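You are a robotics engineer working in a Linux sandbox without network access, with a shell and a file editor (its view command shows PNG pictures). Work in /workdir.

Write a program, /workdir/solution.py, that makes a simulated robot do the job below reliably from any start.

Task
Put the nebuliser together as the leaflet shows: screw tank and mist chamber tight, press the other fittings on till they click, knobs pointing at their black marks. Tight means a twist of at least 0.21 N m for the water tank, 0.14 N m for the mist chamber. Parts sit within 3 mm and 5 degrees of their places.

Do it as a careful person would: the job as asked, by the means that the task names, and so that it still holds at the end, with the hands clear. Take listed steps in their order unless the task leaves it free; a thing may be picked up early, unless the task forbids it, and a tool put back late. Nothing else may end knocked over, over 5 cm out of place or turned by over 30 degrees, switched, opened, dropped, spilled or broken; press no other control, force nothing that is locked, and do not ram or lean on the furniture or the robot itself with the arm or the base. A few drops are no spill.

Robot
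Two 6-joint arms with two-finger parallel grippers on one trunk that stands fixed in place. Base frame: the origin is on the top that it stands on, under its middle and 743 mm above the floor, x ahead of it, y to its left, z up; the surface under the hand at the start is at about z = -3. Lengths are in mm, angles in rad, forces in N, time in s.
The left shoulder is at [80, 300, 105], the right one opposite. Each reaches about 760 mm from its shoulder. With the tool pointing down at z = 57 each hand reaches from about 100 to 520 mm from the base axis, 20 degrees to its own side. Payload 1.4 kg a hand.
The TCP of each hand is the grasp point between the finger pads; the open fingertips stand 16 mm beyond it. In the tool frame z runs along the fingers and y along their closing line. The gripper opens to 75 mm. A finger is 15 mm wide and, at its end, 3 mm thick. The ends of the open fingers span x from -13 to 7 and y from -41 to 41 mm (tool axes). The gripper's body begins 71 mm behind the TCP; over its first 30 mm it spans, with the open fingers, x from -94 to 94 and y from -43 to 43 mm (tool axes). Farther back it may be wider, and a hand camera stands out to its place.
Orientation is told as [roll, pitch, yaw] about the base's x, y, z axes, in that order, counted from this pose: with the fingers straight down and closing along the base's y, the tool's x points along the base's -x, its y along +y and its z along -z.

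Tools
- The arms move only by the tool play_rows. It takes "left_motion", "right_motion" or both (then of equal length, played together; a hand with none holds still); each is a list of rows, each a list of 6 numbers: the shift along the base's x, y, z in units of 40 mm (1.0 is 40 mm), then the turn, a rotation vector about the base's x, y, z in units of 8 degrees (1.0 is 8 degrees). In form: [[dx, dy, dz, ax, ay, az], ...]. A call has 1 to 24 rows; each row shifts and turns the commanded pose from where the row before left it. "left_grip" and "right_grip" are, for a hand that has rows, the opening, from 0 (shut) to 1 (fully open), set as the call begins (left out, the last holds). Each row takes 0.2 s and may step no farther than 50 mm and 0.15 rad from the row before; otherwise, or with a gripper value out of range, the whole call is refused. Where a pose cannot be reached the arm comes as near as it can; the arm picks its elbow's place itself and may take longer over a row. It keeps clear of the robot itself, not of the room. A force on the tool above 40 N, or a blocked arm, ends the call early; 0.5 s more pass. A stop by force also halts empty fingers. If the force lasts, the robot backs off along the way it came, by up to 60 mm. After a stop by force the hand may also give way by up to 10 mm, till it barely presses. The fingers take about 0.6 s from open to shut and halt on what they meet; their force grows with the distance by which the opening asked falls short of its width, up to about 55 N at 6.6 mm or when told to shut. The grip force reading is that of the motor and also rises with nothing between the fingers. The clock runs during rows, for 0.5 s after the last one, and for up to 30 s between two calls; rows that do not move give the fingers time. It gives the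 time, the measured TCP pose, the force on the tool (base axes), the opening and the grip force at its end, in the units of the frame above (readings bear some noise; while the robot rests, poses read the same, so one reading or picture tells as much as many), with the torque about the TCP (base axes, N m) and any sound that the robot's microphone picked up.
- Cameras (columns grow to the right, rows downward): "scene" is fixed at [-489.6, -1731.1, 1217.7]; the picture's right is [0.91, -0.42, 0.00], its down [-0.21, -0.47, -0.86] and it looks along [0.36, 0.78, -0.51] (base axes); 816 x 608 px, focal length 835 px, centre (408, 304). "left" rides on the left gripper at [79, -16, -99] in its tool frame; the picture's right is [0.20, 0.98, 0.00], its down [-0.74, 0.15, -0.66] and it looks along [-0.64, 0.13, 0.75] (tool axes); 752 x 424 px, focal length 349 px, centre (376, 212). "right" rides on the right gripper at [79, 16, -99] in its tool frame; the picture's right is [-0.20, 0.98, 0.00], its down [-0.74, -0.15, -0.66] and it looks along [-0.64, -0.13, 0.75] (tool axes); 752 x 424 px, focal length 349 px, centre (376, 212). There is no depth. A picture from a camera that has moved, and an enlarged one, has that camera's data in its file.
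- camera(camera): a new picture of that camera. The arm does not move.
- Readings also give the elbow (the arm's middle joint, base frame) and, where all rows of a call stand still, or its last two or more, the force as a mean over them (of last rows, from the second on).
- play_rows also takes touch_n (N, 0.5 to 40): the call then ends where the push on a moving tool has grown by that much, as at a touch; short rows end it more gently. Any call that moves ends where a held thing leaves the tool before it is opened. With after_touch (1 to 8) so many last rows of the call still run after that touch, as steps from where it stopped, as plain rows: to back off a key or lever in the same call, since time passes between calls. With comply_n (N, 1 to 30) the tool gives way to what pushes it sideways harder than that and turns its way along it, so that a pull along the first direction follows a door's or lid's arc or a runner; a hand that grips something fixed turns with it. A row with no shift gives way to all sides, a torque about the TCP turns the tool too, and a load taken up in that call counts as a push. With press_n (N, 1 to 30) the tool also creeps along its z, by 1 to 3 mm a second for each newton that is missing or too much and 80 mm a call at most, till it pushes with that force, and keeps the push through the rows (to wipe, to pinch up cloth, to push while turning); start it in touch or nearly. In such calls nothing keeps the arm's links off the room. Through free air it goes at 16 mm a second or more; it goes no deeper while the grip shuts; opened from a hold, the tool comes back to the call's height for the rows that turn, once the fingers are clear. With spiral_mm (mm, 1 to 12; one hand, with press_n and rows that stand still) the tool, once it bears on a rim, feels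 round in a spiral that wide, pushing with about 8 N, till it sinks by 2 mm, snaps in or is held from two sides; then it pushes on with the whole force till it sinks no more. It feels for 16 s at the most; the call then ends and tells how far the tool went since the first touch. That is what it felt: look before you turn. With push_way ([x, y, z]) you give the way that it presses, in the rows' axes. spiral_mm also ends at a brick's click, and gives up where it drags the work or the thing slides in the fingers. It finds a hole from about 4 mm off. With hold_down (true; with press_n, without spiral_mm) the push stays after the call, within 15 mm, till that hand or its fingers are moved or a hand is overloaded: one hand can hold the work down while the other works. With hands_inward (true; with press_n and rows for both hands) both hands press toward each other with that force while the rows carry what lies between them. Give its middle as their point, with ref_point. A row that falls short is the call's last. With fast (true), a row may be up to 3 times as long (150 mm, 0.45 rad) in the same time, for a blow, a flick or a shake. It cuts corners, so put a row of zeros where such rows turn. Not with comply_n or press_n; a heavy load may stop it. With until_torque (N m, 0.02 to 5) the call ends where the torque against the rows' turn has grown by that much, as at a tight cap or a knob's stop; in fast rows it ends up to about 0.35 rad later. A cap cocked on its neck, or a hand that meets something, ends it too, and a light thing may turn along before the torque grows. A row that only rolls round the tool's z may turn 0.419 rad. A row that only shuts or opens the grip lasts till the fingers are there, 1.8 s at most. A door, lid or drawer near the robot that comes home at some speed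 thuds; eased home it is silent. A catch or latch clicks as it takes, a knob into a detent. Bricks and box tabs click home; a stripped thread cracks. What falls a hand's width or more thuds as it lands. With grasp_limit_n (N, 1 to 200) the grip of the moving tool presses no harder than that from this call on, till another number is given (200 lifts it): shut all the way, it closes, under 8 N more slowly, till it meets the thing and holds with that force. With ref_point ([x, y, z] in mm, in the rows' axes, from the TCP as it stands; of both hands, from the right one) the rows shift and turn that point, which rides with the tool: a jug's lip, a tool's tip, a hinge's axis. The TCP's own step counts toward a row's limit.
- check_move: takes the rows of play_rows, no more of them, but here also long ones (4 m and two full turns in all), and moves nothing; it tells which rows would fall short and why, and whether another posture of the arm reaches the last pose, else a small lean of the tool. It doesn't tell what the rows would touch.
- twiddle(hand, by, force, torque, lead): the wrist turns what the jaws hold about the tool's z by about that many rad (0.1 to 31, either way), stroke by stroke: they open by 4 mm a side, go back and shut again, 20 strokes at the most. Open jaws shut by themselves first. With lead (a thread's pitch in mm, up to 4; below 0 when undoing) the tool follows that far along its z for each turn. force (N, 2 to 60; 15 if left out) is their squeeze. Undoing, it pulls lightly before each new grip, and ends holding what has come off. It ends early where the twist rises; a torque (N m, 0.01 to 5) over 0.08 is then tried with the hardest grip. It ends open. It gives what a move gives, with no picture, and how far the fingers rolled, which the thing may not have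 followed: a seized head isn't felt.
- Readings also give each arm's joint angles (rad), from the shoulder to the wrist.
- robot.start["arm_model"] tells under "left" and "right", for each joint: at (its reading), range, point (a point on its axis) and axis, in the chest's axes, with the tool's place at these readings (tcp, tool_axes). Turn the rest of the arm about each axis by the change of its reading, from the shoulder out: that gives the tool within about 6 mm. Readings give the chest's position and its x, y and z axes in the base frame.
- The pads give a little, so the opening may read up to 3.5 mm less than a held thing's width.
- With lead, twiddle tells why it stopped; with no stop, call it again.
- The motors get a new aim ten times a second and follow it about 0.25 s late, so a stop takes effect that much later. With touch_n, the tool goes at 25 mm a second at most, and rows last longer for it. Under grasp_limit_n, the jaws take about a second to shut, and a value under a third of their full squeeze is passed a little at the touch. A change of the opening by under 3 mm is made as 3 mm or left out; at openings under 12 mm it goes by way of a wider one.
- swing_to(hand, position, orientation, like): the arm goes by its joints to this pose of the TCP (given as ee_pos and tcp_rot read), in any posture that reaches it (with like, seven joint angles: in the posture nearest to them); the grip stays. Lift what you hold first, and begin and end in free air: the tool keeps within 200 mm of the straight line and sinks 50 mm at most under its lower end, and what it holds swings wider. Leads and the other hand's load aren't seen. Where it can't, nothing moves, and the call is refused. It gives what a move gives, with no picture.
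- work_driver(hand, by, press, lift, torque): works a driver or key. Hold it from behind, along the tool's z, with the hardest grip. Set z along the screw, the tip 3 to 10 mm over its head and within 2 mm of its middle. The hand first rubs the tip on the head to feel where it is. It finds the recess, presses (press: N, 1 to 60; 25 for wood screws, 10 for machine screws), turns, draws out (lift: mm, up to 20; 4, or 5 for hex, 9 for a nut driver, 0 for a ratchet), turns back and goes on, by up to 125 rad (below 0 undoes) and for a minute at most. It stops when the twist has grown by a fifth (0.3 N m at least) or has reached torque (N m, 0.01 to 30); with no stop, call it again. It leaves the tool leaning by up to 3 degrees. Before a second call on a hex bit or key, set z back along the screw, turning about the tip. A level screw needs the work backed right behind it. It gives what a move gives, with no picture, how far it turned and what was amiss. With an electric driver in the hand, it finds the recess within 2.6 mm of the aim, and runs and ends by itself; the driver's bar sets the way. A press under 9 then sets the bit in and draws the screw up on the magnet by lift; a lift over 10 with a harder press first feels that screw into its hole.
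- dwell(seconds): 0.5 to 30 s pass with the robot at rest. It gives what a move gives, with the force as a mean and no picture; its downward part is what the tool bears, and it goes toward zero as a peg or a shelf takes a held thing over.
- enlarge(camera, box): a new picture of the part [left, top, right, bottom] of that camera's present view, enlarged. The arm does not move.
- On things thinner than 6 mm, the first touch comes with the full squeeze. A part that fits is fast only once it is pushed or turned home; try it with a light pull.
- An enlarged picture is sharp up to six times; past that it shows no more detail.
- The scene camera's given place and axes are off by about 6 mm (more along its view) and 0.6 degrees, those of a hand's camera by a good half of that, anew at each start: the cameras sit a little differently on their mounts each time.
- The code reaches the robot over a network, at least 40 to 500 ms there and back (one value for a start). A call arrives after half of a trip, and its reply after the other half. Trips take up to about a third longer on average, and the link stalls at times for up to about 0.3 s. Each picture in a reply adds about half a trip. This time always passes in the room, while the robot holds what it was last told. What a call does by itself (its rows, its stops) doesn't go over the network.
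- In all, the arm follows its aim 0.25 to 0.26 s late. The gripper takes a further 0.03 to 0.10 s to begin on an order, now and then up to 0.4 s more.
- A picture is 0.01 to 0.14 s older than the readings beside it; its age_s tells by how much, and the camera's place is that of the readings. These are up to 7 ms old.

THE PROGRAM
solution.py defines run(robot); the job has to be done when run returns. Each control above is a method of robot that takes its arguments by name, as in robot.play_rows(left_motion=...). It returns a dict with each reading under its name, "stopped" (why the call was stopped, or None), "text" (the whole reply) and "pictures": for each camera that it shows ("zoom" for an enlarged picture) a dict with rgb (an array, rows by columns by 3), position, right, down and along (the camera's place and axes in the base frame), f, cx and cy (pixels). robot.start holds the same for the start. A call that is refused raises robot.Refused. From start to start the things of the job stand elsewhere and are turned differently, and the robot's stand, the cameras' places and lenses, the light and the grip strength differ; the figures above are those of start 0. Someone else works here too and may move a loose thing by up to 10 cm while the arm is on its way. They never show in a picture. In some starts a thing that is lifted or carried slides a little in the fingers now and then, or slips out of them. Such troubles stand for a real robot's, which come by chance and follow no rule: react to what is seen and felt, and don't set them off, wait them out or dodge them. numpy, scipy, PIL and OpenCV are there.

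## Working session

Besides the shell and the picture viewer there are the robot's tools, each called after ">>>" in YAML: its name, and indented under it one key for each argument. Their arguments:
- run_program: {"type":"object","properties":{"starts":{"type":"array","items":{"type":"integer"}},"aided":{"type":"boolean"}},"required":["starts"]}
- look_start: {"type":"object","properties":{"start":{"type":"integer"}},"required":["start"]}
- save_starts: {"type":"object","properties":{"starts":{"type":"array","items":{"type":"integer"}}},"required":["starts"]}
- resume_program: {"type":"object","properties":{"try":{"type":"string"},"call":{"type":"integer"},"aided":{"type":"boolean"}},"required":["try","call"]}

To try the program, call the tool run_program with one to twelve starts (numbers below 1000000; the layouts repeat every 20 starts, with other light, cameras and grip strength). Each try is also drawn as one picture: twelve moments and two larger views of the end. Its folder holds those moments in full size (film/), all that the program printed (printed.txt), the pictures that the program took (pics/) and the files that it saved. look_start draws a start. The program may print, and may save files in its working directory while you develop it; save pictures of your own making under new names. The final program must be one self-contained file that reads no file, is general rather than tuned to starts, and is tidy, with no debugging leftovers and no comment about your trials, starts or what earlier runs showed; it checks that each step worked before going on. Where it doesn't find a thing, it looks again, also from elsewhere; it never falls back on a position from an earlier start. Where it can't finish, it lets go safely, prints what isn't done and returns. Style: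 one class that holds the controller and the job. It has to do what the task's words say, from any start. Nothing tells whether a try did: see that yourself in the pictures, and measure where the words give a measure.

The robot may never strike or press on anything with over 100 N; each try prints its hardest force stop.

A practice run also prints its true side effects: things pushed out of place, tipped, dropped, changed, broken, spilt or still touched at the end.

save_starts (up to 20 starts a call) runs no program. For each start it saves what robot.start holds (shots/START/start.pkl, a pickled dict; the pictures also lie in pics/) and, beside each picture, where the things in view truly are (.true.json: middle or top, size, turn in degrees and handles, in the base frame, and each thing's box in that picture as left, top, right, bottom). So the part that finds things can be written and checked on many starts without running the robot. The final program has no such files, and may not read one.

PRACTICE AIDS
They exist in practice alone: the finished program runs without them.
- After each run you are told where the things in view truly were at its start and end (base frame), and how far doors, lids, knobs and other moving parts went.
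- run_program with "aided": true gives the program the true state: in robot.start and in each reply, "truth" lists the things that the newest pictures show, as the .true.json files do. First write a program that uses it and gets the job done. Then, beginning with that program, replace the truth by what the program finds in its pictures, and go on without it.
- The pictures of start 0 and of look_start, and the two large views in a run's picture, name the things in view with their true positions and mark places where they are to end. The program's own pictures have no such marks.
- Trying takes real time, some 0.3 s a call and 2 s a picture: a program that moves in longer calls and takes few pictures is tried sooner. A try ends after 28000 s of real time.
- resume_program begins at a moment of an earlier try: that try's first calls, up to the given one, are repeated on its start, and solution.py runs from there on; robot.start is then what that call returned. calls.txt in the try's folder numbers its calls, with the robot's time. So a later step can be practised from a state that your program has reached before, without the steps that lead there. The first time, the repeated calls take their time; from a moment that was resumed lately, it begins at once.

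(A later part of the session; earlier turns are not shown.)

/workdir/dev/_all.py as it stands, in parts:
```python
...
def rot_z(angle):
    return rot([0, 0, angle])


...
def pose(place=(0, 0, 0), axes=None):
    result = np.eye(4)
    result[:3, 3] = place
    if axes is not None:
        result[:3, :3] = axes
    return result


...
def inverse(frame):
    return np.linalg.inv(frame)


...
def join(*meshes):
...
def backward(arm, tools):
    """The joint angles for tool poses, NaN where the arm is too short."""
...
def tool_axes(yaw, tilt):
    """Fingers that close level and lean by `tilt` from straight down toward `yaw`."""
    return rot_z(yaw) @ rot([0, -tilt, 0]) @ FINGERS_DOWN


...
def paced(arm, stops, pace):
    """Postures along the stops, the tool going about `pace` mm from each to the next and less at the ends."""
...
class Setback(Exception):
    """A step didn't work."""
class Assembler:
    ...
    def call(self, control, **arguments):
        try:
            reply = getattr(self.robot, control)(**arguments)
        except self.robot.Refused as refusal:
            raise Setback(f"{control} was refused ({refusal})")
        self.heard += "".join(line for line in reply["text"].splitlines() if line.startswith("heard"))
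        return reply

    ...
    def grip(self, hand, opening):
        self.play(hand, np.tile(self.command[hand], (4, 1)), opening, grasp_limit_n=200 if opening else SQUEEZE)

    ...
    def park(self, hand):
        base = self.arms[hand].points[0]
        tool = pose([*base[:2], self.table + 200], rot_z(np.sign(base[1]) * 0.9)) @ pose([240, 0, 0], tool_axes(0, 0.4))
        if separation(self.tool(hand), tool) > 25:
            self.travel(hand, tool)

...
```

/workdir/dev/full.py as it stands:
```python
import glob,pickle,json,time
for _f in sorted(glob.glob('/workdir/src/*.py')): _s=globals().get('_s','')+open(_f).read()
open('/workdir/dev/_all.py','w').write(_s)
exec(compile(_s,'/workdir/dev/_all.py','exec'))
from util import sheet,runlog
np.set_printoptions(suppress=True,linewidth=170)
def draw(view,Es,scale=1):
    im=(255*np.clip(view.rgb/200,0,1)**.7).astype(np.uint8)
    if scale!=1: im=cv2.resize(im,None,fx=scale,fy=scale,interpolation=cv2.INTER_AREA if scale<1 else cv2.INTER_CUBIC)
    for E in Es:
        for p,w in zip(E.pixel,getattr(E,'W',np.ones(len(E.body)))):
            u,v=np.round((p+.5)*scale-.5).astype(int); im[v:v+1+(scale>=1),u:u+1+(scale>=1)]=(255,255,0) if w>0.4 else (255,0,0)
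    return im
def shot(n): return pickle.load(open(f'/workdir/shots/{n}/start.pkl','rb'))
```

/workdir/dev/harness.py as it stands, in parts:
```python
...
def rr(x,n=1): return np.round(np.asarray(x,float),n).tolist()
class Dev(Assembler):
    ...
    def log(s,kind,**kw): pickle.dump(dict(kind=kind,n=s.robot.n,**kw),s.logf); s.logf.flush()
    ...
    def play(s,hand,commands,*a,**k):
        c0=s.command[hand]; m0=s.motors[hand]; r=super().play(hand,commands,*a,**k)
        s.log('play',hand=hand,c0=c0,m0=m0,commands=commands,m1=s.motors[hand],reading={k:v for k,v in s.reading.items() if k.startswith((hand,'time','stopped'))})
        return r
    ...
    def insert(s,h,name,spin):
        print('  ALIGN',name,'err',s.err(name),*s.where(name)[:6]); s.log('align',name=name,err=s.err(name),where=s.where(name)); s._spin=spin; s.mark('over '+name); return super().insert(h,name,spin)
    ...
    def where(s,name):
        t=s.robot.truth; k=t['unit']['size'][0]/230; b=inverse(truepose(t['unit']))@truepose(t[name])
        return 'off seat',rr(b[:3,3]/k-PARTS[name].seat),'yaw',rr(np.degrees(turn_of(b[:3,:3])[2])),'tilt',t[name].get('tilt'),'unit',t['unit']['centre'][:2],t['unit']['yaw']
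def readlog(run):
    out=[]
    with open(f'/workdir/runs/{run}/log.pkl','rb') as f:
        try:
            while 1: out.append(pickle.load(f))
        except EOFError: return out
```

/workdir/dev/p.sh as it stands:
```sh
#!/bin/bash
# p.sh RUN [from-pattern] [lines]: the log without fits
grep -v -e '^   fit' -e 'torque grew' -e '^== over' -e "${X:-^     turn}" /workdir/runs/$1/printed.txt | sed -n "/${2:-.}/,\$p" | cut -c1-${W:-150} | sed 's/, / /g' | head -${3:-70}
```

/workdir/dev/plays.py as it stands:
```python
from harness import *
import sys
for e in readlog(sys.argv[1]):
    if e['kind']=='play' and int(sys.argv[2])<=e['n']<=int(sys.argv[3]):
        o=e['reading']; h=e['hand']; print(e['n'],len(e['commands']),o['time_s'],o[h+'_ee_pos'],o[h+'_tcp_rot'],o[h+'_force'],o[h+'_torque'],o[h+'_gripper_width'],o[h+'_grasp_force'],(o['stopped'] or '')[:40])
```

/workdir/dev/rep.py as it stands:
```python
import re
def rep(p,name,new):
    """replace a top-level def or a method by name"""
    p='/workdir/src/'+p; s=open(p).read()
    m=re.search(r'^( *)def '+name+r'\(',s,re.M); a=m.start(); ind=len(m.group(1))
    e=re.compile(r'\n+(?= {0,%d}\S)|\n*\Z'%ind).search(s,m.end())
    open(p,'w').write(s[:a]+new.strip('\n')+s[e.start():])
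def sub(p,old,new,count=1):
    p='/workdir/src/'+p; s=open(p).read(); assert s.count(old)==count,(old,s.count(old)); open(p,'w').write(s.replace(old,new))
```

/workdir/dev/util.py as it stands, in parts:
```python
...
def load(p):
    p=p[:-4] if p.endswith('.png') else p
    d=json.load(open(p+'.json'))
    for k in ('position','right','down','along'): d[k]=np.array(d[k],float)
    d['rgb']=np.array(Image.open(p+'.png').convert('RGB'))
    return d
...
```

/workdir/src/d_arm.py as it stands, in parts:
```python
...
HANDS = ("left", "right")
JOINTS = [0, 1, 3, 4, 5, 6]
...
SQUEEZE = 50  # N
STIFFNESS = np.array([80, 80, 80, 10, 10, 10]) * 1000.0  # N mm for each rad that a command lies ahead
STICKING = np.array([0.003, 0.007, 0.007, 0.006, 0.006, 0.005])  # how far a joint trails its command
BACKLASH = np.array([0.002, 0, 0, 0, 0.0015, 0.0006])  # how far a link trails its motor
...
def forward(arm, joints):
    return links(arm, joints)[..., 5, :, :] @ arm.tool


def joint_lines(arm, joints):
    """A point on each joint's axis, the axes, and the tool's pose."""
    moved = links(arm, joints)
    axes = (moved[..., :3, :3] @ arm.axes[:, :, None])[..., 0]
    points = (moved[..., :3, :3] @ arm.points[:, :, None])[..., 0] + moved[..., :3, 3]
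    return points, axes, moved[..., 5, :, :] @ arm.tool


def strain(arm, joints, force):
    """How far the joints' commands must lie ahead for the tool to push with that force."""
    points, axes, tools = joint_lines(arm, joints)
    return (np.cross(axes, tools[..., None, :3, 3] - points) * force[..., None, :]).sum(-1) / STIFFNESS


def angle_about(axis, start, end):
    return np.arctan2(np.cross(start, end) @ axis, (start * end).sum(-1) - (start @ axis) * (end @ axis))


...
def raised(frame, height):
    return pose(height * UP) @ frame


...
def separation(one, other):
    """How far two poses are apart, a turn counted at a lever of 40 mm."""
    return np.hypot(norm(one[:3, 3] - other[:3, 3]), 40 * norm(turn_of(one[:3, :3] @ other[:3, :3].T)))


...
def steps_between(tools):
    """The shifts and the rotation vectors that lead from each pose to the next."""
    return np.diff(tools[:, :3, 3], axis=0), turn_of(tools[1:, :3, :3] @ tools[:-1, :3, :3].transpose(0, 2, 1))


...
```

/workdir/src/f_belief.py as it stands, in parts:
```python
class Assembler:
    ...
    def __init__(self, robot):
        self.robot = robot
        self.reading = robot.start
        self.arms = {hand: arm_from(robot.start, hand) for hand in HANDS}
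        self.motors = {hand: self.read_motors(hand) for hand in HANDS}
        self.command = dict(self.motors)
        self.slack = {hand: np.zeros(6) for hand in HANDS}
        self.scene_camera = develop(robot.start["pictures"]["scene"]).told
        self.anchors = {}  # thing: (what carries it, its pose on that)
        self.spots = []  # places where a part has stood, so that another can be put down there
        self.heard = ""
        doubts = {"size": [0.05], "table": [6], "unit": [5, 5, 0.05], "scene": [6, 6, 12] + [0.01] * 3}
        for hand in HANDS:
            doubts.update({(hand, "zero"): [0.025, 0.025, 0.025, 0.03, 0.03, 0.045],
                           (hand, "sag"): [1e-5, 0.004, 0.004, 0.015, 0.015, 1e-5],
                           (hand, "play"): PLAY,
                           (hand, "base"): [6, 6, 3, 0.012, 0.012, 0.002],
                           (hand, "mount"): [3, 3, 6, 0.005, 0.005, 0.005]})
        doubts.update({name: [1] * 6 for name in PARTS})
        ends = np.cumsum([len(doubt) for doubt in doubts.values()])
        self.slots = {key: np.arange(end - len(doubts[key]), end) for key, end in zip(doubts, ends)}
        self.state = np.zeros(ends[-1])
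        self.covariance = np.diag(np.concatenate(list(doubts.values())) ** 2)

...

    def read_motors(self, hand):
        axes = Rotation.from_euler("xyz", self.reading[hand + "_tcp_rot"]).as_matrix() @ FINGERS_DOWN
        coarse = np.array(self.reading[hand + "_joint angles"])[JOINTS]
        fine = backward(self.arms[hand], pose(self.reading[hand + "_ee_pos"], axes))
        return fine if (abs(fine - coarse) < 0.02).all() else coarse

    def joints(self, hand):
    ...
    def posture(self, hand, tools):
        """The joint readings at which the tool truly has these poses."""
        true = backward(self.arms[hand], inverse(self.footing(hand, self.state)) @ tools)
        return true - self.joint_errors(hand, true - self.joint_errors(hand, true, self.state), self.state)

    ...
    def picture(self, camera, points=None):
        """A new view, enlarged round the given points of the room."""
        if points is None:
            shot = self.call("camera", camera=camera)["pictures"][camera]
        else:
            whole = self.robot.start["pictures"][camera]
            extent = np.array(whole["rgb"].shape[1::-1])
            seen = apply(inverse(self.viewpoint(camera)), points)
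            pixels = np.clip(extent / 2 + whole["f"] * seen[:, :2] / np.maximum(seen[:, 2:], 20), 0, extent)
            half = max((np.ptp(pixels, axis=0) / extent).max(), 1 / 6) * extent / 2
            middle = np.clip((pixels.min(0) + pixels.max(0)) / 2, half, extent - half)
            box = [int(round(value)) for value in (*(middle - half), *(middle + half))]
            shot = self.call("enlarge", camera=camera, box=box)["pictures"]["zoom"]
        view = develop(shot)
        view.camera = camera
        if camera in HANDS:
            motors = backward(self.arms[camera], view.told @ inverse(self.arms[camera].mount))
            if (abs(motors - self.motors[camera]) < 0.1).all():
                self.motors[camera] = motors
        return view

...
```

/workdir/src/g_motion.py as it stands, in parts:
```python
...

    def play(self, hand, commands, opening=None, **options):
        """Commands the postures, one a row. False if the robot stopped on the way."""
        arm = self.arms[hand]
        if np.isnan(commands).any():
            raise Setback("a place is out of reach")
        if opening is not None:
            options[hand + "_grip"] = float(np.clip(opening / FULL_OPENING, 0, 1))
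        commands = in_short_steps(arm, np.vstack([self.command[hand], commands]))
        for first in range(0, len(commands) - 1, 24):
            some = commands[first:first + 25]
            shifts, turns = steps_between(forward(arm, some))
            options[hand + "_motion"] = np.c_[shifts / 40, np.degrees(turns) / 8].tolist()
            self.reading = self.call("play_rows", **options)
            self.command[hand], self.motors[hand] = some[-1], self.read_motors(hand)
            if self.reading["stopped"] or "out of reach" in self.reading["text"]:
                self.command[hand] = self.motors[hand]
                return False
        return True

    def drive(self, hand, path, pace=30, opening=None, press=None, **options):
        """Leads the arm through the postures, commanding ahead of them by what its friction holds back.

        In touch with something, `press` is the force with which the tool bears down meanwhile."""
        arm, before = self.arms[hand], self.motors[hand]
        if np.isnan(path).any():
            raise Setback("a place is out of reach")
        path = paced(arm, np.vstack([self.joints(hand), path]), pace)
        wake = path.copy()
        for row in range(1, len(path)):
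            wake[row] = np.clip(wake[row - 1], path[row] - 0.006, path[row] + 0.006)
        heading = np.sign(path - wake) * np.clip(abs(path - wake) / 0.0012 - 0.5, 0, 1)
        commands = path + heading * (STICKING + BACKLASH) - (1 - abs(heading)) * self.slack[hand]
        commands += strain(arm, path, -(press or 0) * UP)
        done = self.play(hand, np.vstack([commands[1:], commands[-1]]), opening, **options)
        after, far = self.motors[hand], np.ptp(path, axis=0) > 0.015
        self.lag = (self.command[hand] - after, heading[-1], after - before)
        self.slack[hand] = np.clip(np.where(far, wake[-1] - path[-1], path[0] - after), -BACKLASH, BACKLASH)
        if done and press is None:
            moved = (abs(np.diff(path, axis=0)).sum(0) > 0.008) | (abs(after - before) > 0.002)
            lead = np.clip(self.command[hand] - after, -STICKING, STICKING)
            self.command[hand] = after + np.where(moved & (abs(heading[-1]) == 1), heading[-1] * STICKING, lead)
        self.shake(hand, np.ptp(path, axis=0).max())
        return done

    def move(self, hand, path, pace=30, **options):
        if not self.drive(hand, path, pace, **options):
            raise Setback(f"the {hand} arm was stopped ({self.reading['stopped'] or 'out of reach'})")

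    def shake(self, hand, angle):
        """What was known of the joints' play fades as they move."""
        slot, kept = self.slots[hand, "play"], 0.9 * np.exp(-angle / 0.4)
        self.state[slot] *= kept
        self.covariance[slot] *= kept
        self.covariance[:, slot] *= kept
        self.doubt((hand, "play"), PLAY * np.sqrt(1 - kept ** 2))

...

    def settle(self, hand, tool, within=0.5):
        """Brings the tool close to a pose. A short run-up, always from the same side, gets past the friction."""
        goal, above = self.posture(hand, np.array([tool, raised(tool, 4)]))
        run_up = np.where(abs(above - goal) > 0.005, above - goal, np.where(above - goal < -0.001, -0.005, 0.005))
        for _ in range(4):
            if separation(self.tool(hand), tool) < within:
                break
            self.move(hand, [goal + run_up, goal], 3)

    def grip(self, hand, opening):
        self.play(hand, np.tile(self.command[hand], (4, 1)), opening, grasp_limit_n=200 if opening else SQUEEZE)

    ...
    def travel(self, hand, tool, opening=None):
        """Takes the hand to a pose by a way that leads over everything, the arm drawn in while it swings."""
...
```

```bash
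cd /workdir/dev; python plays.py 024_start6 65 80 | sed 's/, / /g'; python plays.py 024_start6 405 410 | sed 's/, / /g'; cat > t_lag.py <<'E'
from harness import *
for run in sys.argv[1:]:
  L=readlog(run)
  for h in HANDS:
    X=[];H=[]
    for e in L:
        if e['kind']=='play' and e['hand']==h and len(e['commands'])>9 and not e['reading']['stopped'] and e['reading'][h+'_grasp_force']<5:
            c=e['commands']; d=c[-1]-c[-4]; X.append(c[-1]-e['m1']); H.append(np.sign(d)*(abs(d)>.012))
    X=np.array(X)*1000;H=np.array(H)
    print(run,h,len(X),' '.join('%+.0f/%+.0f(%.0f)'%(np.median(X[H[:,j]>0,j]),np.median(X[H[:,j]<0,j]),np.std((X*H)[H[:,j]!=0,j])) for j in range(6)))
E
python t_lag.py 017_start2 024_start5 024_start6 2>/dev/null
```

```text
65 7 127.1 [394.7 -36.1 87.0] [0.003 -0.37 -0.817] [5.7 -5.9 4.5] [0.3 0.33 0.0] 57.1 52.6 
66 8 129.3 [394.0 -36.7 85.9] [0.002 -0.367 -0.82] [1.7 -1.0 5.0] [0.01 0.29 0.0] 57.1 52.7 
67 21 136.5 [395.6 -36.7 85.2] [0.016 -0.375 -1.724] [-5.7 3.3 1.5] [0.39 0.27 0.07] 57.1 52.5 
68 2 137.5 [396.2 -37.2 86.0] [0.016 -0.377 -1.723] [-7.5 4.8 -4.3] [-0.11 -0.3 0.06] 57.1 52.9 
69 4 139.1 [396.2 -37.2 86.1] [0.016 -0.377 -1.723] [-5.5 3.8 -3.2] [-0.05 -0.13 0.02] 70.3 0.0 
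71 26 145.7 [393.2 -39.9 93.2] [-0.016 -0.359 0.478] [-5.1 7.6 -2.8] [-0.08 0.02 -0.08] 70.3 0.0 
72 4 147.3 [391.9 -37.7 92.7] [-0.005 -0.36 0.48] [-3.2 4.6 -0.3] [0.0 0.2 0.02] 57.8 53.4 
73 47 148.5 [393.3 -36.4 93.2] [-0.003 -0.358 0.469] [-0.5 -0.9 -0.7] [-0.1 0.03 0.0] 57.8 54.1 stopped in row 4 (left hand): the torque
74 47 149.6 [393.0 -35.2 93.0] [-0.005 -0.358 0.456] [-5.9 8.2 -5.8] [0.66 0.56 0.0] 57.8 53.8 stopped in row 3 (left hand): the torque
75 47 150.8 [393.3 -35.3 93.1] [-0.004 -0.358 0.445] [0.2 -0.3 -1.4] [-0.08 -0.05 -0.02] 57.8 54.0 stopped in row 3 (left hand): the torque
76 47 151.8 [392.8 -35.8 93.2] [-0.003 -0.358 0.443] [-0.1 1.2 -1.4] [0.02 0.02 -0.02] 57.8 53.8 stopped in row 3 (left hand): the torque
77 47 152.9 [393.5 -35.2 92.9] [-0.005 -0.356 0.435] [-3.6 3.7 -3.5] [0.77 0.53 0.01] 57.8 53.7 stopped in row 3 (left hand): the torque
78 47 154.3 [392.8 -36.3 93.1] [-0.003 -0.351 0.389] [1.5 -1.1 0.0] [0.13 0.2 0.02] 57.8 54.2 stopped in row 4 (left hand): the torque
79 46 155.6 [393.5 -35.3 92.9] [-0.005 -0.349 0.349] [-4.6 5.9 -4.3] [0.77 0.52 -0.04] 57.8 54.5 stopped in row 4 (left hand): the torque
80 45 156.9 [392.8 -35.8 92.9] [-0.005 -0.351 0.294] [-4.0 4.6 -2.6] [0.77 0.6 -0.04] 57.8 54.2 stopped in row 4 (left hand): the torque
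406 5 815.7 [349.2 -284.9 32.3] [0.012 -0.265 0.075] [0.4 -1.0 2.2] [0.03 0.1 0.0] 50.2 0.0 
407 6 817.5 [349.1 -284.6 29.8] [0.01 -0.258 0.075] [-0.2 -0.8 2.7] [0.02 0.07 -0.02] 50.2 0.1 
408 4 819.1 [348.9 -285.0 29.4] [0.011 -0.258 0.071] [-0.5 -0.2 2.0] [-0.05 0.06 0.03] 17.5 53.6 
409 2 820.1 [348.9 -285.2 29.3] [0.011 -0.258 0.071] [-1.1 -0.2 0.7] [-0.04 0.03 0.0] 17.5 53.8 
410 4 821.7 [348.9 -285.1 29.3] [0.011 -0.258 0.073] [0.2 0.2 1.1] [0.0 0.04 -0.02] 49.5 0.1 
017_start2 left 9 +3/-3(0) +10/-1(5) +nan/-7(6) +6/-13(7) +nan/-10(3) -1/+nan(7)
017_start2 right 13 +16/-3(8) +5/-4(11) +24/-3(34) +nan/-120(63) +11/+nan(5) +11/+nan(3)
024_start5 left 45 +2/-4(4) +12/-8(11) +13/-15(15) +14/-18(14) +9/+3(15) +11/-12(12)
024_start5 right 24 +2/-9(5) +6/-8(5) +13/-13(9) +5/-6(4) +25/+4(14) +13/-12(4)
024_start6 left 31 +3/-3(7) +9/-11(56) +10/-11(97) +13/-10(77) +6/-21(9) +10/-5(9)
024_start6 right 27 +6/-8(5) +11/-10(5) +10/-3(9) +15/-12(7) +19/-2(9) +17/-6(6)
```

```bash
cd /workdir
cat > solution.py <<'E'
import sys; sys.path.insert(0,'/workdir/dev')
from harness import *
def run(robot):
    A=Dev(robot); D=[]; A.park('right')
    for h in HANDS[:1]:
        arm=A.arms[h]; T=pose([370,300,150],tool_axes(0,.4))
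        A.reading=A.robot.swing_to(hand=h,position=[370,300,150],orientation=[0,-.4,0]); A.command[h]=backward(arm,T); print(A.reading[h+'_ee_pos'],A.reading[h+'_tcp_rot'])
        def go(q,tag):
            A.play(h,np.vstack([paced(arm,np.array([A.command[h],q]),30 if tag=='go' else 5)[1:],q])); D.append((tag,A.command[h],A.motors[h]))
        for r,yaw,z in ((250,0,130),(370,0,130),(470,0,130),(470,1.2,130),(470,-.8,130)):
            q=backward(arm,pose(arm.points[0]*[1,1,0],rot_z(-.9))@pose([r,0,z],tool_axes(yaw,.4))); go(q,'go')
            d=np.array([1,1,-1,1,1,1])*.03
            for s in (1,-1,1,-1): go(q+s*d,s)
        for k in range(1,16): go(q-d+k*d/10,'step')
    pickle.dump(D,open('id.pkl','wb'))
E
```

```text
(no output)
```

>>> run_program:
  starts: [5,6,31]
  aided: true

```text
start 5: the program ran to its end; ended at 81 s after 42 calls; force stops 0; side effects: none; picture: runs/025_start5/film.png
truly, at the start (base frame, mm): nebuliser unit middle [287.0, 173.0, 27.0], turned 101.0 degrees; dose cup middle [174.0, 358.0, 15.0], turned -76.0 degrees; mist baffle middle [220.0, 436.0, 24.0], turned -76.0 degrees; air filter middle [296.0, -118.0, 9.0], turned -76.0 degrees; water tank middle [267.0, 508.0, 17.0], turned -76.0 degrees; mist chamber middle [143.0, 481.0, 29.0], turned -76.0 degrees; pleated tube middle [297.0, 390.0, 19.0], turned -76.0 degrees; mouthpiece middle [402.0, -19.0, 12.0], turned -76.0 degrees; filter cover middle [288.0, -43.0, 12.0], turned -76.0 degrees; battery pack middle [443.0, -141.0, 21.0], turned -56.0 degrees; timer knob middle [303.0, -194.0, 4.0], turned -51.0 degrees; mist knob middle [374.0, -173.0, 4.0], turned -111.0 degrees; nebuliser leaflet middle [522.0, 224.0, 123.0], turned -76.0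 degrees; controls tray middle [358.0, -102.0, -3.0], turned -76.0 degrees; chamber tray middle [221.0, 431.0, -1.0], turned -76.0 degrees
truly, at the end (base frame, mm): nebuliser unit middle [287.0, 173.0, 27.0], turned 101.0 degrees; dose cup middle [174.0, 358.0, 15.0], turned -76.0 degrees; mist baffle middle [220.0, 436.0, 24.0], turned -76.0 degrees; air filter middle [296.0, -118.0, 9.0], turned -76.0 degrees; water tank middle [267.0, 508.0, 17.0], turned -76.0 degrees; mist chamber middle [143.0, 481.0, 29.0], turned -76.0 degrees; pleated tube middle [297.0, 390.0, 19.0], turned -76.0 degrees; filter cover middle [288.0, -43.0, 12.0], turned -76.0 degrees; battery pack middle [443.0, -141.0, 21.0], turned -56.0 degrees; timer knob middle [303.0, -194.0, 4.0], turned -51.0 degrees; mist knob middle [374.0, -173.0, 4.0], turned -111.0 degrees; controls tray middle [358.0, -102.0, -3.0], turned -76.0 degrees; nebuliser leaflet middle [522.0, 224.0, 123.0], turned -76.0 degrees
[369.9, 297.7, 150.4] [-0.009, -0.393, 0.007]
   #19 None ['left hand out of reach, approached as far as the arm can: row 3 (row 3: joint 4 at its end (1 is at the shoulder); short by 4.0 mm and 0.017 rad)']
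   #21 None ['left hand out of reach, approached as far as the arm can: row 4 (row 4: joint 4 at its end (1 is at the shoulder); short by 4.0 mm and 0.017 rad)']

start 6: the program ran to its end; ended at 77 s after 42 calls; force stops 0; side effects: none; picture: runs/025_start6/film.png
truly, at the start (base frame, mm): nebuliser unit middle [326.0, -35.0, 31.0], turned -180.0 degrees; dose cup middle [243.0, 196.0, 19.0], turned -77.0 degrees; mist baffle middle [291.0, 271.0, 28.0], turned -77.0 degrees; air filter middle [349.0, -285.0, 14.0], turned -77.0 degrees; water tank middle [340.0, 341.0, 21.0], turned -77.0 degrees; mist chamber middle [216.0, 319.0, 33.0], turned -77.0 degrees; pleated tube middle [366.0, 223.0, 23.0], turned -77.0 degrees; mouthpiece middle [459.0, -189.0, 16.0], turned -77.0 degrees; filter cover middle [343.0, -209.0, 16.0], turned -77.0 degrees; battery pack middle [496.0, -313.0, 26.0], turned -57.0 degrees; timer knob middle [353.0, -361.0, 9.0], turned -52.0 degrees; mist knob middle [426.0, -343.0, 9.0], turned -112.0 degrees; controls tray middle [412.0, -271.0, 2.0], turned -77.0 degrees; chamber tray middle [292.0, 266.0, 3.0], turned -77.0 degrees; nebuliser leaflet middle [586.0, 50.0, 128.0], turned -77.0 degrees
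truly, at the end (base frame, mm): nebuliser unit middle [326.0, -35.0, 31.0], turned -180.0 degrees; dose cup middle [243.0, 196.0, 19.0], turned -77.0 degrees; mist baffle middle [291.0, 271.0, 28.0], turned -77.0 degrees; water tank middle [340.0, 341.0, 21.0], turned -77.0 degrees; mist chamber middle [216.0, 319.0, 33.0], turned -77.0 degrees; pleated tube middle [366.0, 223.0, 23.0], turned -77.0 degrees; mouthpiece middle [459.0, -189.0, 16.0], turned -77.0 degrees; battery pack middle [496.0, -313.0, 26.0], turned -57.0 degrees; controls tray middle [412.0, -271.0, 2.0], turned -77.0 degrees; nebuliser leaflet middle [586.0, 50.0, 128.0], turned -77.0 degrees; chamber tray middle [292.0, 266.0, 3.0], turned -77.0 degrees
[370.4, 297.7, 151.8] [-0.007, -0.394, 0.004]
   #19 None ['left hand out of reach, approached as far as the arm can: row 2 (row 2: joint 4 at its end (1 is at the shoulder); short by 3.0 mm and 0.017 rad)']
   #21 None ['left hand out of reach, approached as far as the arm can: row 5 (row 5: joint 4 at its end (1 is at the shoulder); short by 4.0 mm and 0.017 rad)']

start 31: the program ran to its end; ended at 77 s after 42 calls; force stops 0; side effects: none; picture: runs/025_start31/film.png
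truly, at the start (base frame, mm): nebuliser unit middle [351.0, 107.0, 24.0], turned 68.0 degrees; dose cup middle [352.0, 365.0, 13.0], turned -101.0 degrees; mist baffle middle [419.0, 410.0, 21.0], turned -101.0 degrees; air filter middle [217.0, -161.0, 8.0], turned -100.0 degrees; water tank middle [485.0, 451.0, 15.0], turned -101.0 degrees; mist chamber middle [374.0, 477.0, 25.0], turned -101.0 degrees; pleated tube middle [465.0, 343.0, 16.0], turned -101.0 degrees; mouthpiece middle [350.0, -117.0, 10.0], turned -100.0 degrees; filter cover middle [239.0, -92.0, 10.0], turned -100.0 degrees; battery pack middle [336.0, -241.0, 19.0], turned -80.0 degrees; timer knob middle [192.0, -230.0, 3.0], turned -75.0 degrees; mist knob middle [263.0, -241.0, 3.0], turned -135.0 degrees; chamber tray middle [418.0, 406.0, -1.0], turned -101.0 degrees; controls tray middle [277.0, -172.0, -3.0], turned -100.0 degrees; nebuliser leaflet middle [579.0, 37.0, 124.0], turned -104.0 degrees
truly, at the end (base frame, mm): nebuliser unit middle [351.0, 107.0, 24.0], turned 68.0 degrees; dose cup middle [352.0, 365.0, 13.0], turned -101.0 degrees; mist baffle middle [419.0, 410.0, 21.0], turned -101.0 degrees; air filter middle [217.0, -161.0, 8.0], turned -100.0 degrees; water tank middle [485.0, 451.0, 15.0], turned -101.0 degrees; mist chamber middle [374.0, 477.0, 25.0], turned -101.0 degrees; pleated tube middle [465.0, 343.0, 16.0], turned -101.0 degrees; mouthpiece middle [350.0, -117.0, 10.0], turned -100.0 degrees; filter cover middle [239.0, -92.0, 10.0], turned -100.0 degrees; battery pack middle [336.0, -241.0, 19.0], turned -80.0 degrees; controls tray middle [277.0, -172.0, -3.0], turned -100.0 degrees; nebuliser leaflet middle [579.0, 37.0, 124.0], turned -104.0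 degrees
[369.9, 296.9, 149.2] [-0.012, -0.389, 0.0]
   #19 None ['left hand out of reach, approached as far as the arm can: row 2 (row 2: joint 4 at its end (1 is at the shoulder); short by 3.0 mm and 0.017 rad)']
   #20 None ['left hand out of reach, approached as far as the arm can: row 5 (row 5: joint 4 at its end (1 is at the shoulder); short by 4.0 mm and 0.017 rad)']
   #21 None ['left hand out of reach, approached as far as the arm can: row 3 (row 3: joint 4 at its end (1 is at the shoulder); short by 4.0 mm and 0.017 rad)']
   #22 None ['left hand out of reach, approached as far as the arm can: row 5 (row 5: joint 4 at its end (1 is at the shoulder); short by 3.0 mm and 0.017 rad)']
```

```bash
cd /workdir/dev; cat > t_tmp.py <<'E'
from harness import *
for s in (5,6,31):
    D=pickle.load(open(f'../runs/025_start{s}/id.pkl','rb')); L=np.array([c-m for t,c,m in D])*1000; print('start',s)
    I=lambda x:' '.join('%3d'%v for v in np.round(x))
    for k in range(5):
        a=L[5*k+1:5*k+5]; print(' bias',I((a[2]+a[3])/2),'| stick',I(abs(a[2]-a[3])/2),'| rep',I(a[1]-a[3]))
    M=np.array([m for t,c,m in D[24:]])*1000
    for j in (1,2,3): print('   j',j+1,I(M[1:,j]-M[0,j]))
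E
python t_tmp.py
```

```text
start 5
 bias  -1  -1   0  -2  -1   0 | stick   4  12  15  16  11  11 | rep   0   0  -4   4   1   0
 bias   0   0  -5   3  -1   0 | stick   4  16  13  16   9  10 | rep   0  -1   5  -4   1   1
 bias  -1  -1  -7   3  -1   3 | stick   3  15   5   9   7   8 | rep   0  -9  16  -9  -2  -6
 bias  -5   5 -21  10  -8  -7 | stick   5   5  21  10   8   7 | rep   1  -1  19  -6  -3  -7
 bias  -3   8 -32  26  -2  -5 | stick   6  15   7  11  11  11 | rep  -1  -6  11  -7  -1   5
   j 2   0   1   1   1  -1   1  -1   0   1   0   3  11  18  18  17
   j 3   1  -1   0  -5  -1  -8  -6 -12 -13 -11 -18 -28 -40 -41 -37
   j 4  -2  -1  -2   0  -3   4   2   8   9   7  12  18  32  33  30
start 6
 bias   2  -3  -1   0   3   4 | stick   3  11  13  14   7   6 | rep  -3   3  -3   0  -5  -5
 bias   0   0  -5   2   0   0 | stick   4  13   9  11   9   7 | rep   2  -5   5  -5   2  -2
 bias  -2  -3  -3  -3  -4  -2 | stick   4  17   5   9   9   9 | rep  -2  -3   9  -3  -3  -2
 bias  -5   8 -23  13 -10  -7 | stick   5   8  23  13  10   7 | rep  -2  -8  10  -5   1   2
 bias  -1   2 -12  12   0  -9 | stick   3  21  10  13   9   6 | rep   0   5  -1   1   6   5
   j 2   0   2   2   1   3   1   1   3   2   4   3   9   5   5   8
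   j 3  -2  -3  -3  -3  -9  -7  -6 -18 -15 -17 -15 -35 -28 -16 -26
   j 4   2   1   2   2   6   5   5  17  15  16  14  29  25  21  25
start 31
 bias   2  -1  -1  -1   0   3 | stick   5   9  11  12   9   4 | rep  -4  -4   5  -5  -5  -6
 bias   0  -3  -1  -1  -1  -1 | stick   8  13  11  13  16   6 | rep   1  -3   3   0   5   0
 bias   1  -7   6  -7   2   0 | stick   6  16   8  10  12   5 | rep   0  -1  -2   0  -1  -1
 bias   0   0   0   0   0   0 | stick   0   0   0   0   0   0 | rep   0   0   0   0   0   0
 bias  -3  39 -42  -3 -21   6 | stick   7  12   1   3  14   9 | rep   3  -3   9  -6   3   0
   j 2   0   1   1   1   0   1   2   6   9   8   7  14  17  19  19
   j 3  -3 -13 -15 -13 -13 -10 -12 -28 -38 -34 -34 -38 -37 -38 -38
   j 4   3   9  11  10  11  10  12  21  26  22  23  31  34  38  38
```

```bash
cd /workdir/dev && python - <<'E'
from rep import *
sub('d_arm.py','STICKING = np.array([0.003, 0.007, 0.007, 0.006, 0.006, 0.005])  # how far','STICKING = np.array([0.004, 0.012, 0.011, 0.012, 0.009, 0.007])  # about how far')
sub('d_arm.py','def angle_about','''def refined(arm, joints, tool, turn_noise):
    """Joint readings made to agree with a finer reading of the tool's pose."""
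    points, axes, near = joint_lines(arm, joints)
    weights = np.repeat([JOINT_NOISE / 0.08, JOINT_NOISE / turn_noise], 3)
    slopes = np.c_[np.cross(axes, near[:3, 3] - points), axes] * weights
    miss = np.concatenate(steps_between(np.array([near, tool])), axis=None) * weights
    return joints + np.linalg.solve(slopes @ slopes.T + np.eye(6), slopes @ miss)


def angle_about''')
sub('d_arm.py','STIFFNESS = np','JOINT_NOISE = 0.001\nSTIFFNESS = np')
rep('f_belief.py','read_motors','''
    def read_motors(self, hand):
        axes = Rotation.from_euler("xyz", self.reading[hand + "_tcp_rot"]).as_matrix() @ FINGERS_DOWN
        joints = np.array(self.reading[hand + "_joint angles"])[JOINTS]
        return refined(self.arms[hand], joints, pose(self.reading[hand + "_ee_pos"], axes), JOINT_NOISE)
''')
sub('f_belief.py','''            motors = backward(self.arms[camera], view.told @ inverse(self.arms[camera].mount))
            if (abs(motors - self.motors[camera]) < 0.1).all():
                self.motors[camera] = motors
''','''            arm = self.arms[camera]
            self.motors[camera] = refined(arm, self.motors[camera], view.told @ inverse(arm.mount), JOINT_NOISE / 5)
''')
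sub('f_belief.py','''        self.slack =''','''        self.band = {hand: np.array([-STICKING, STICKING]) for hand in HANDS}  # the leads at which the joints move
        self.slack =''')
rep('g_motion.py','drive','''
    def drive(self, hand, path, pace=30, opening=None, press=None, **options):
        """Leads the arm through the postures, commanding ahead of them by what its friction holds back.

        In touch with something, `press` is the force with which the tool bears down meanwhile."""
        arm, band = self.arms[hand], self.band[hand]
        if np.isnan(path).any():
            raise Setback("a place is out of reach")
        path = paced(arm, np.vstack([self.joints(hand), path]), pace)
        wake = path.copy()
        for row in range(1, len(path)):
            wake[row] = np.clip(wake[row - 1], path[row] - 0.006, path[row] + 0.006)
        heading = np.sign(path - wake) * np.clip(abs(path - wake) / 0.0012 - 0.5, 0, 1)
        commands = path + band.mean(0) + heading * (np.ptp(band, axis=0) / 2 + BACKLASH)
        commands += strain(arm, path, -(press or 0) * UP) - (1 - abs(heading)) * self.slack[hand]
        done = self.play(hand, np.vstack([commands[1:], commands[-1]]), opening, **options)
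        after, far = self.motors[hand], np.ptp(path, axis=0) > 0.015
        self.slack[hand] = np.clip(np.where(far, wake[-1] - path[-1], path[0] - after), -BACKLASH, BACKLASH)
        if done and press is None and pace < 20:
            telling = (path[-1] - wake[-1]) * [[-1], [1]] > STICKING / 3
            band += 0.6 * telling * np.clip(self.command[hand] - after - band, -STICKING / 2, STICKING / 2)
        self.shake(hand, np.ptp(path, axis=0).max())
        return done
''')
rep('g_motion.py','settle','''
    def settle(self, hand, tool, within=0.5):
        """Brings the tool close to a pose. A short run-up, always from the same side, gets past the friction."""
        goal, above = self.posture(hand, np.array([tool, raised(tool, 4)]))
        run_up = np.where(above - goal < -0.001, -1, 1) * np.maximum(abs(above - goal), 0.8 * STICKING + BACKLASH)
        for _ in range(4):
            if separation(self.tool(hand), tool) < within:
                break
            self.move(hand, [goal + run_up], 3)
            self.move(hand, [goal], 3)
''')
sub('g_motion.py','''    def play(self''','''    def take_over(self, hand):
        """Commands the pose that the arm has, so that later rows count from a known one."""
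        self.command[hand] = self.motors[hand]
        tool = forward(self.arms[hand], self.command[hand])
        angles = Rotation.from_matrix(tool[:3, :3] @ FINGERS_DOWN).as_euler("xyz")
        self.reading = self.call("swing_to", hand=hand, position=tool[:3, 3].tolist(), orientation=angles.tolist(),
                                 like=self.reading[hand + "_joint angles"])
        self.motors[hand] = self.read_motors(hand)

    def play(self''')
E
cat > ../solution.py <<'E'
import sys; sys.path.insert(0,'/workdir/dev')
from harness import *
def run(robot):
    A=Dev(robot); A.park('right'); h='left'; arm=A.arms[h]; A.take_over(h); rng=np.random.default_rng(0)
    I=lambda x:' '.join('%d'%v for v in np.round(np.ravel(x)*1000))
    for r,yaw,z in ((250,0,130),(370,1,130),(440,0,130),(440,-.8,130)):
        T=pose(arm.points[0]*[1,1,0],rot_z(-.9))@pose([r,0,z],tool_axes(yaw,.4)); A.travel(h,raised(T,10)); out=[rr(separation(A.tool(h),raised(T,10)))]
        for k in range(6):
            tool=pose(rng.normal(size=3))@T
            goal, above = A.posture(h, np.array([tool, raised(tool, 4)]))
            run_up = np.where(above - goal < -0.001, -1, 1) * np.maximum(abs(above - goal), 0.8 * STICKING + BACKLASH)
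            A.move(h,[goal+run_up],3); A.move(h,[goal],3 if k<3 else 1.2); out.append(rr(separation(A.tool(h),tool)))
        p=A.tool(h); A.play(h,np.array([A.command[h]]*3))
        print(out,'drift',rr(separation(p,A.tool(h))),I(A.band[h]))
E
```

```text
(no output)
```

>>> run_program:
  starts: [6,31]
  aided: true

```text
start 6: the program ran to its end; ended at 97 s after 58 calls; force stops 0; side effects: none; picture: runs/026_start6/film.png
truly, at the start (base frame, mm): nebuliser unit middle [326.0, -35.0, 31.0], turned -180.0 degrees; dose cup middle [243.0, 196.0, 19.0], turned -77.0 degrees; mist baffle middle [291.0, 271.0, 28.0], turned -77.0 degrees; air filter middle [349.0, -285.0, 14.0], turned -77.0 degrees; water tank middle [340.0, 341.0, 21.0], turned -77.0 degrees; mist chamber middle [216.0, 319.0, 33.0], turned -77.0 degrees; pleated tube middle [366.0, 223.0, 23.0], turned -77.0 degrees; mouthpiece middle [459.0, -189.0, 16.0], turned -77.0 degrees; filter cover middle [343.0, -209.0, 16.0], turned -77.0 degrees; battery pack middle [496.0, -313.0, 26.0], turned -57.0 degrees; timer knob middle [353.0, -361.0, 9.0], turned -52.0 degrees; mist knob middle [426.0, -343.0, 9.0], turned -112.0 degrees; controls tray middle [412.0, -271.0, 2.0], turned -77.0 degrees; chamber tray middle [292.0, 266.0, 3.0], turned -77.0 degrees; nebuliser leaflet middle [586.0, 50.0, 128.0], turned -77.0 degrees
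truly, at the end (base frame, mm): nebuliser unit middle [326.0, -35.0, 31.0], turned -180.0 degrees; dose cup middle [243.0, 196.0, 19.0], turned -77.0 degrees; mist baffle middle [291.0, 271.0, 28.0], turned -77.0 degrees; water tank middle [340.0, 341.0, 21.0], turned -77.0 degrees; mist chamber middle [216.0, 319.0, 33.0], turned -77.0 degrees; pleated tube middle [366.0, 223.0, 23.0], turned -77.0 degrees; mouthpiece middle [459.0, -189.0, 16.0], turned -77.0 degrees; battery pack middle [496.0, -313.0, 26.0], turned -57.0 degrees; nebuliser leaflet middle [586.0, 50.0, 128.0], turned -77.0 degrees; controls tray middle [412.0, -271.0, 2.0], turned -77.0 degrees; chamber tray middle [292.0, 266.0, 3.0], turned -77.0 degrees
[2.0, 1.4, 0.8, 1.0, 0.9, 0.2, 0.8] drift 0.0 -6 -9 -16 -12 -13 -7 3 12 6 13 8 5
[1.1, 1.5, 3.2, 0.5, 1.1, 0.9, 0.7] drift 0.0 -4 -13 -21 -7 -9 -8 6 19 0 18 7 7
[1.6, 1.4, 0.4, 1.8, 0.6, 0.7, 0.8] drift 0.0 -3 -17 -18 -10 -8 -5 6 17 4 14 7 10
[1.4, 1.4, 1.5, 1.8, 0.7, 0.8, 1.4] drift 0.0 -4 -14 -16 -8 -7 -5 5 18 2 11 9 9

start 31: the program ran to its end; ended at 99 s after 58 calls; force stops 0; side effects: none; picture: runs/026_start31/film.png
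truly, at the start (base frame, mm): nebuliser unit middle [351.0, 107.0, 24.0], turned 68.0 degrees; dose cup middle [352.0, 365.0, 13.0], turned -101.0 degrees; mist baffle middle [419.0, 410.0, 21.0], turned -101.0 degrees; air filter middle [217.0, -161.0, 8.0], turned -100.0 degrees; water tank middle [485.0, 451.0, 15.0], turned -101.0 degrees; mist chamber middle [374.0, 477.0, 25.0], turned -101.0 degrees; pleated tube middle [465.0, 343.0, 16.0], turned -101.0 degrees; mouthpiece middle [350.0, -117.0, 10.0], turned -100.0 degrees; filter cover middle [239.0, -92.0, 10.0], turned -100.0 degrees; battery pack middle [336.0, -241.0, 19.0], turned -80.0 degrees; timer knob middle [192.0, -230.0, 3.0], turned -75.0 degrees; mist knob middle [263.0, -241.0, 3.0], turned -135.0 degrees; chamber tray middle [418.0, 406.0, -1.0], turned -101.0 degrees; controls tray middle [277.0, -172.0, -3.0], turned -100.0 degrees; nebuliser leaflet middle [579.0, 37.0, 124.0], turned -104.0 degrees
truly, at the end (base frame, mm): nebuliser unit middle [351.0, 107.0, 24.0], turned 68.0 degrees; dose cup middle [352.0, 365.0, 13.0], turned -101.0 degrees; mist baffle middle [419.0, 410.0, 21.0], turned -101.0 degrees; air filter middle [217.0, -161.0, 8.0], turned -100.0 degrees; water tank middle [485.0, 451.0, 15.0], turned -101.0 degrees; mist chamber middle [374.0, 477.0, 25.0], turned -101.0 degrees; pleated tube middle [465.0, 343.0, 16.0], turned -101.0 degrees; mouthpiece middle [350.0, -117.0, 10.0], turned -100.0 degrees; filter cover middle [239.0, -92.0, 10.0], turned -100.0 degrees; battery pack middle [336.0, -241.0, 19.0], turned -80.0 degrees; controls tray middle [277.0, -172.0, -3.0], turned -100.0 degrees; nebuliser leaflet middle [579.0, 37.0, 124.0], turned -104.0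 degrees
[2.2, 0.9, 0.8, 0.6, 0.5, 1.2, 0.5] drift 0.0 -6 -9 -12 -11 -9 -7 5 6 8 9 7 6
[2.2, 2.1, 1.7, 0.9, 1.1, 0.7, 0.6] drift 0.0 -6 -15 -10 -11 -8 -8 4 7 10 10 8 3
[1.5, 1.0, 2.3, 1.2, 1.4, 1.0, 1.1] drift 0.0 -7 -22 -3 -16 -12 -8 5 8 17 7 9 2
[0.7, 0.6, 2.5, 1.2, 0.7, 1.2, 1.3] drift 0.8 -7 -22 -6 -14 -11 -9 6 10 13 7 13 7
```

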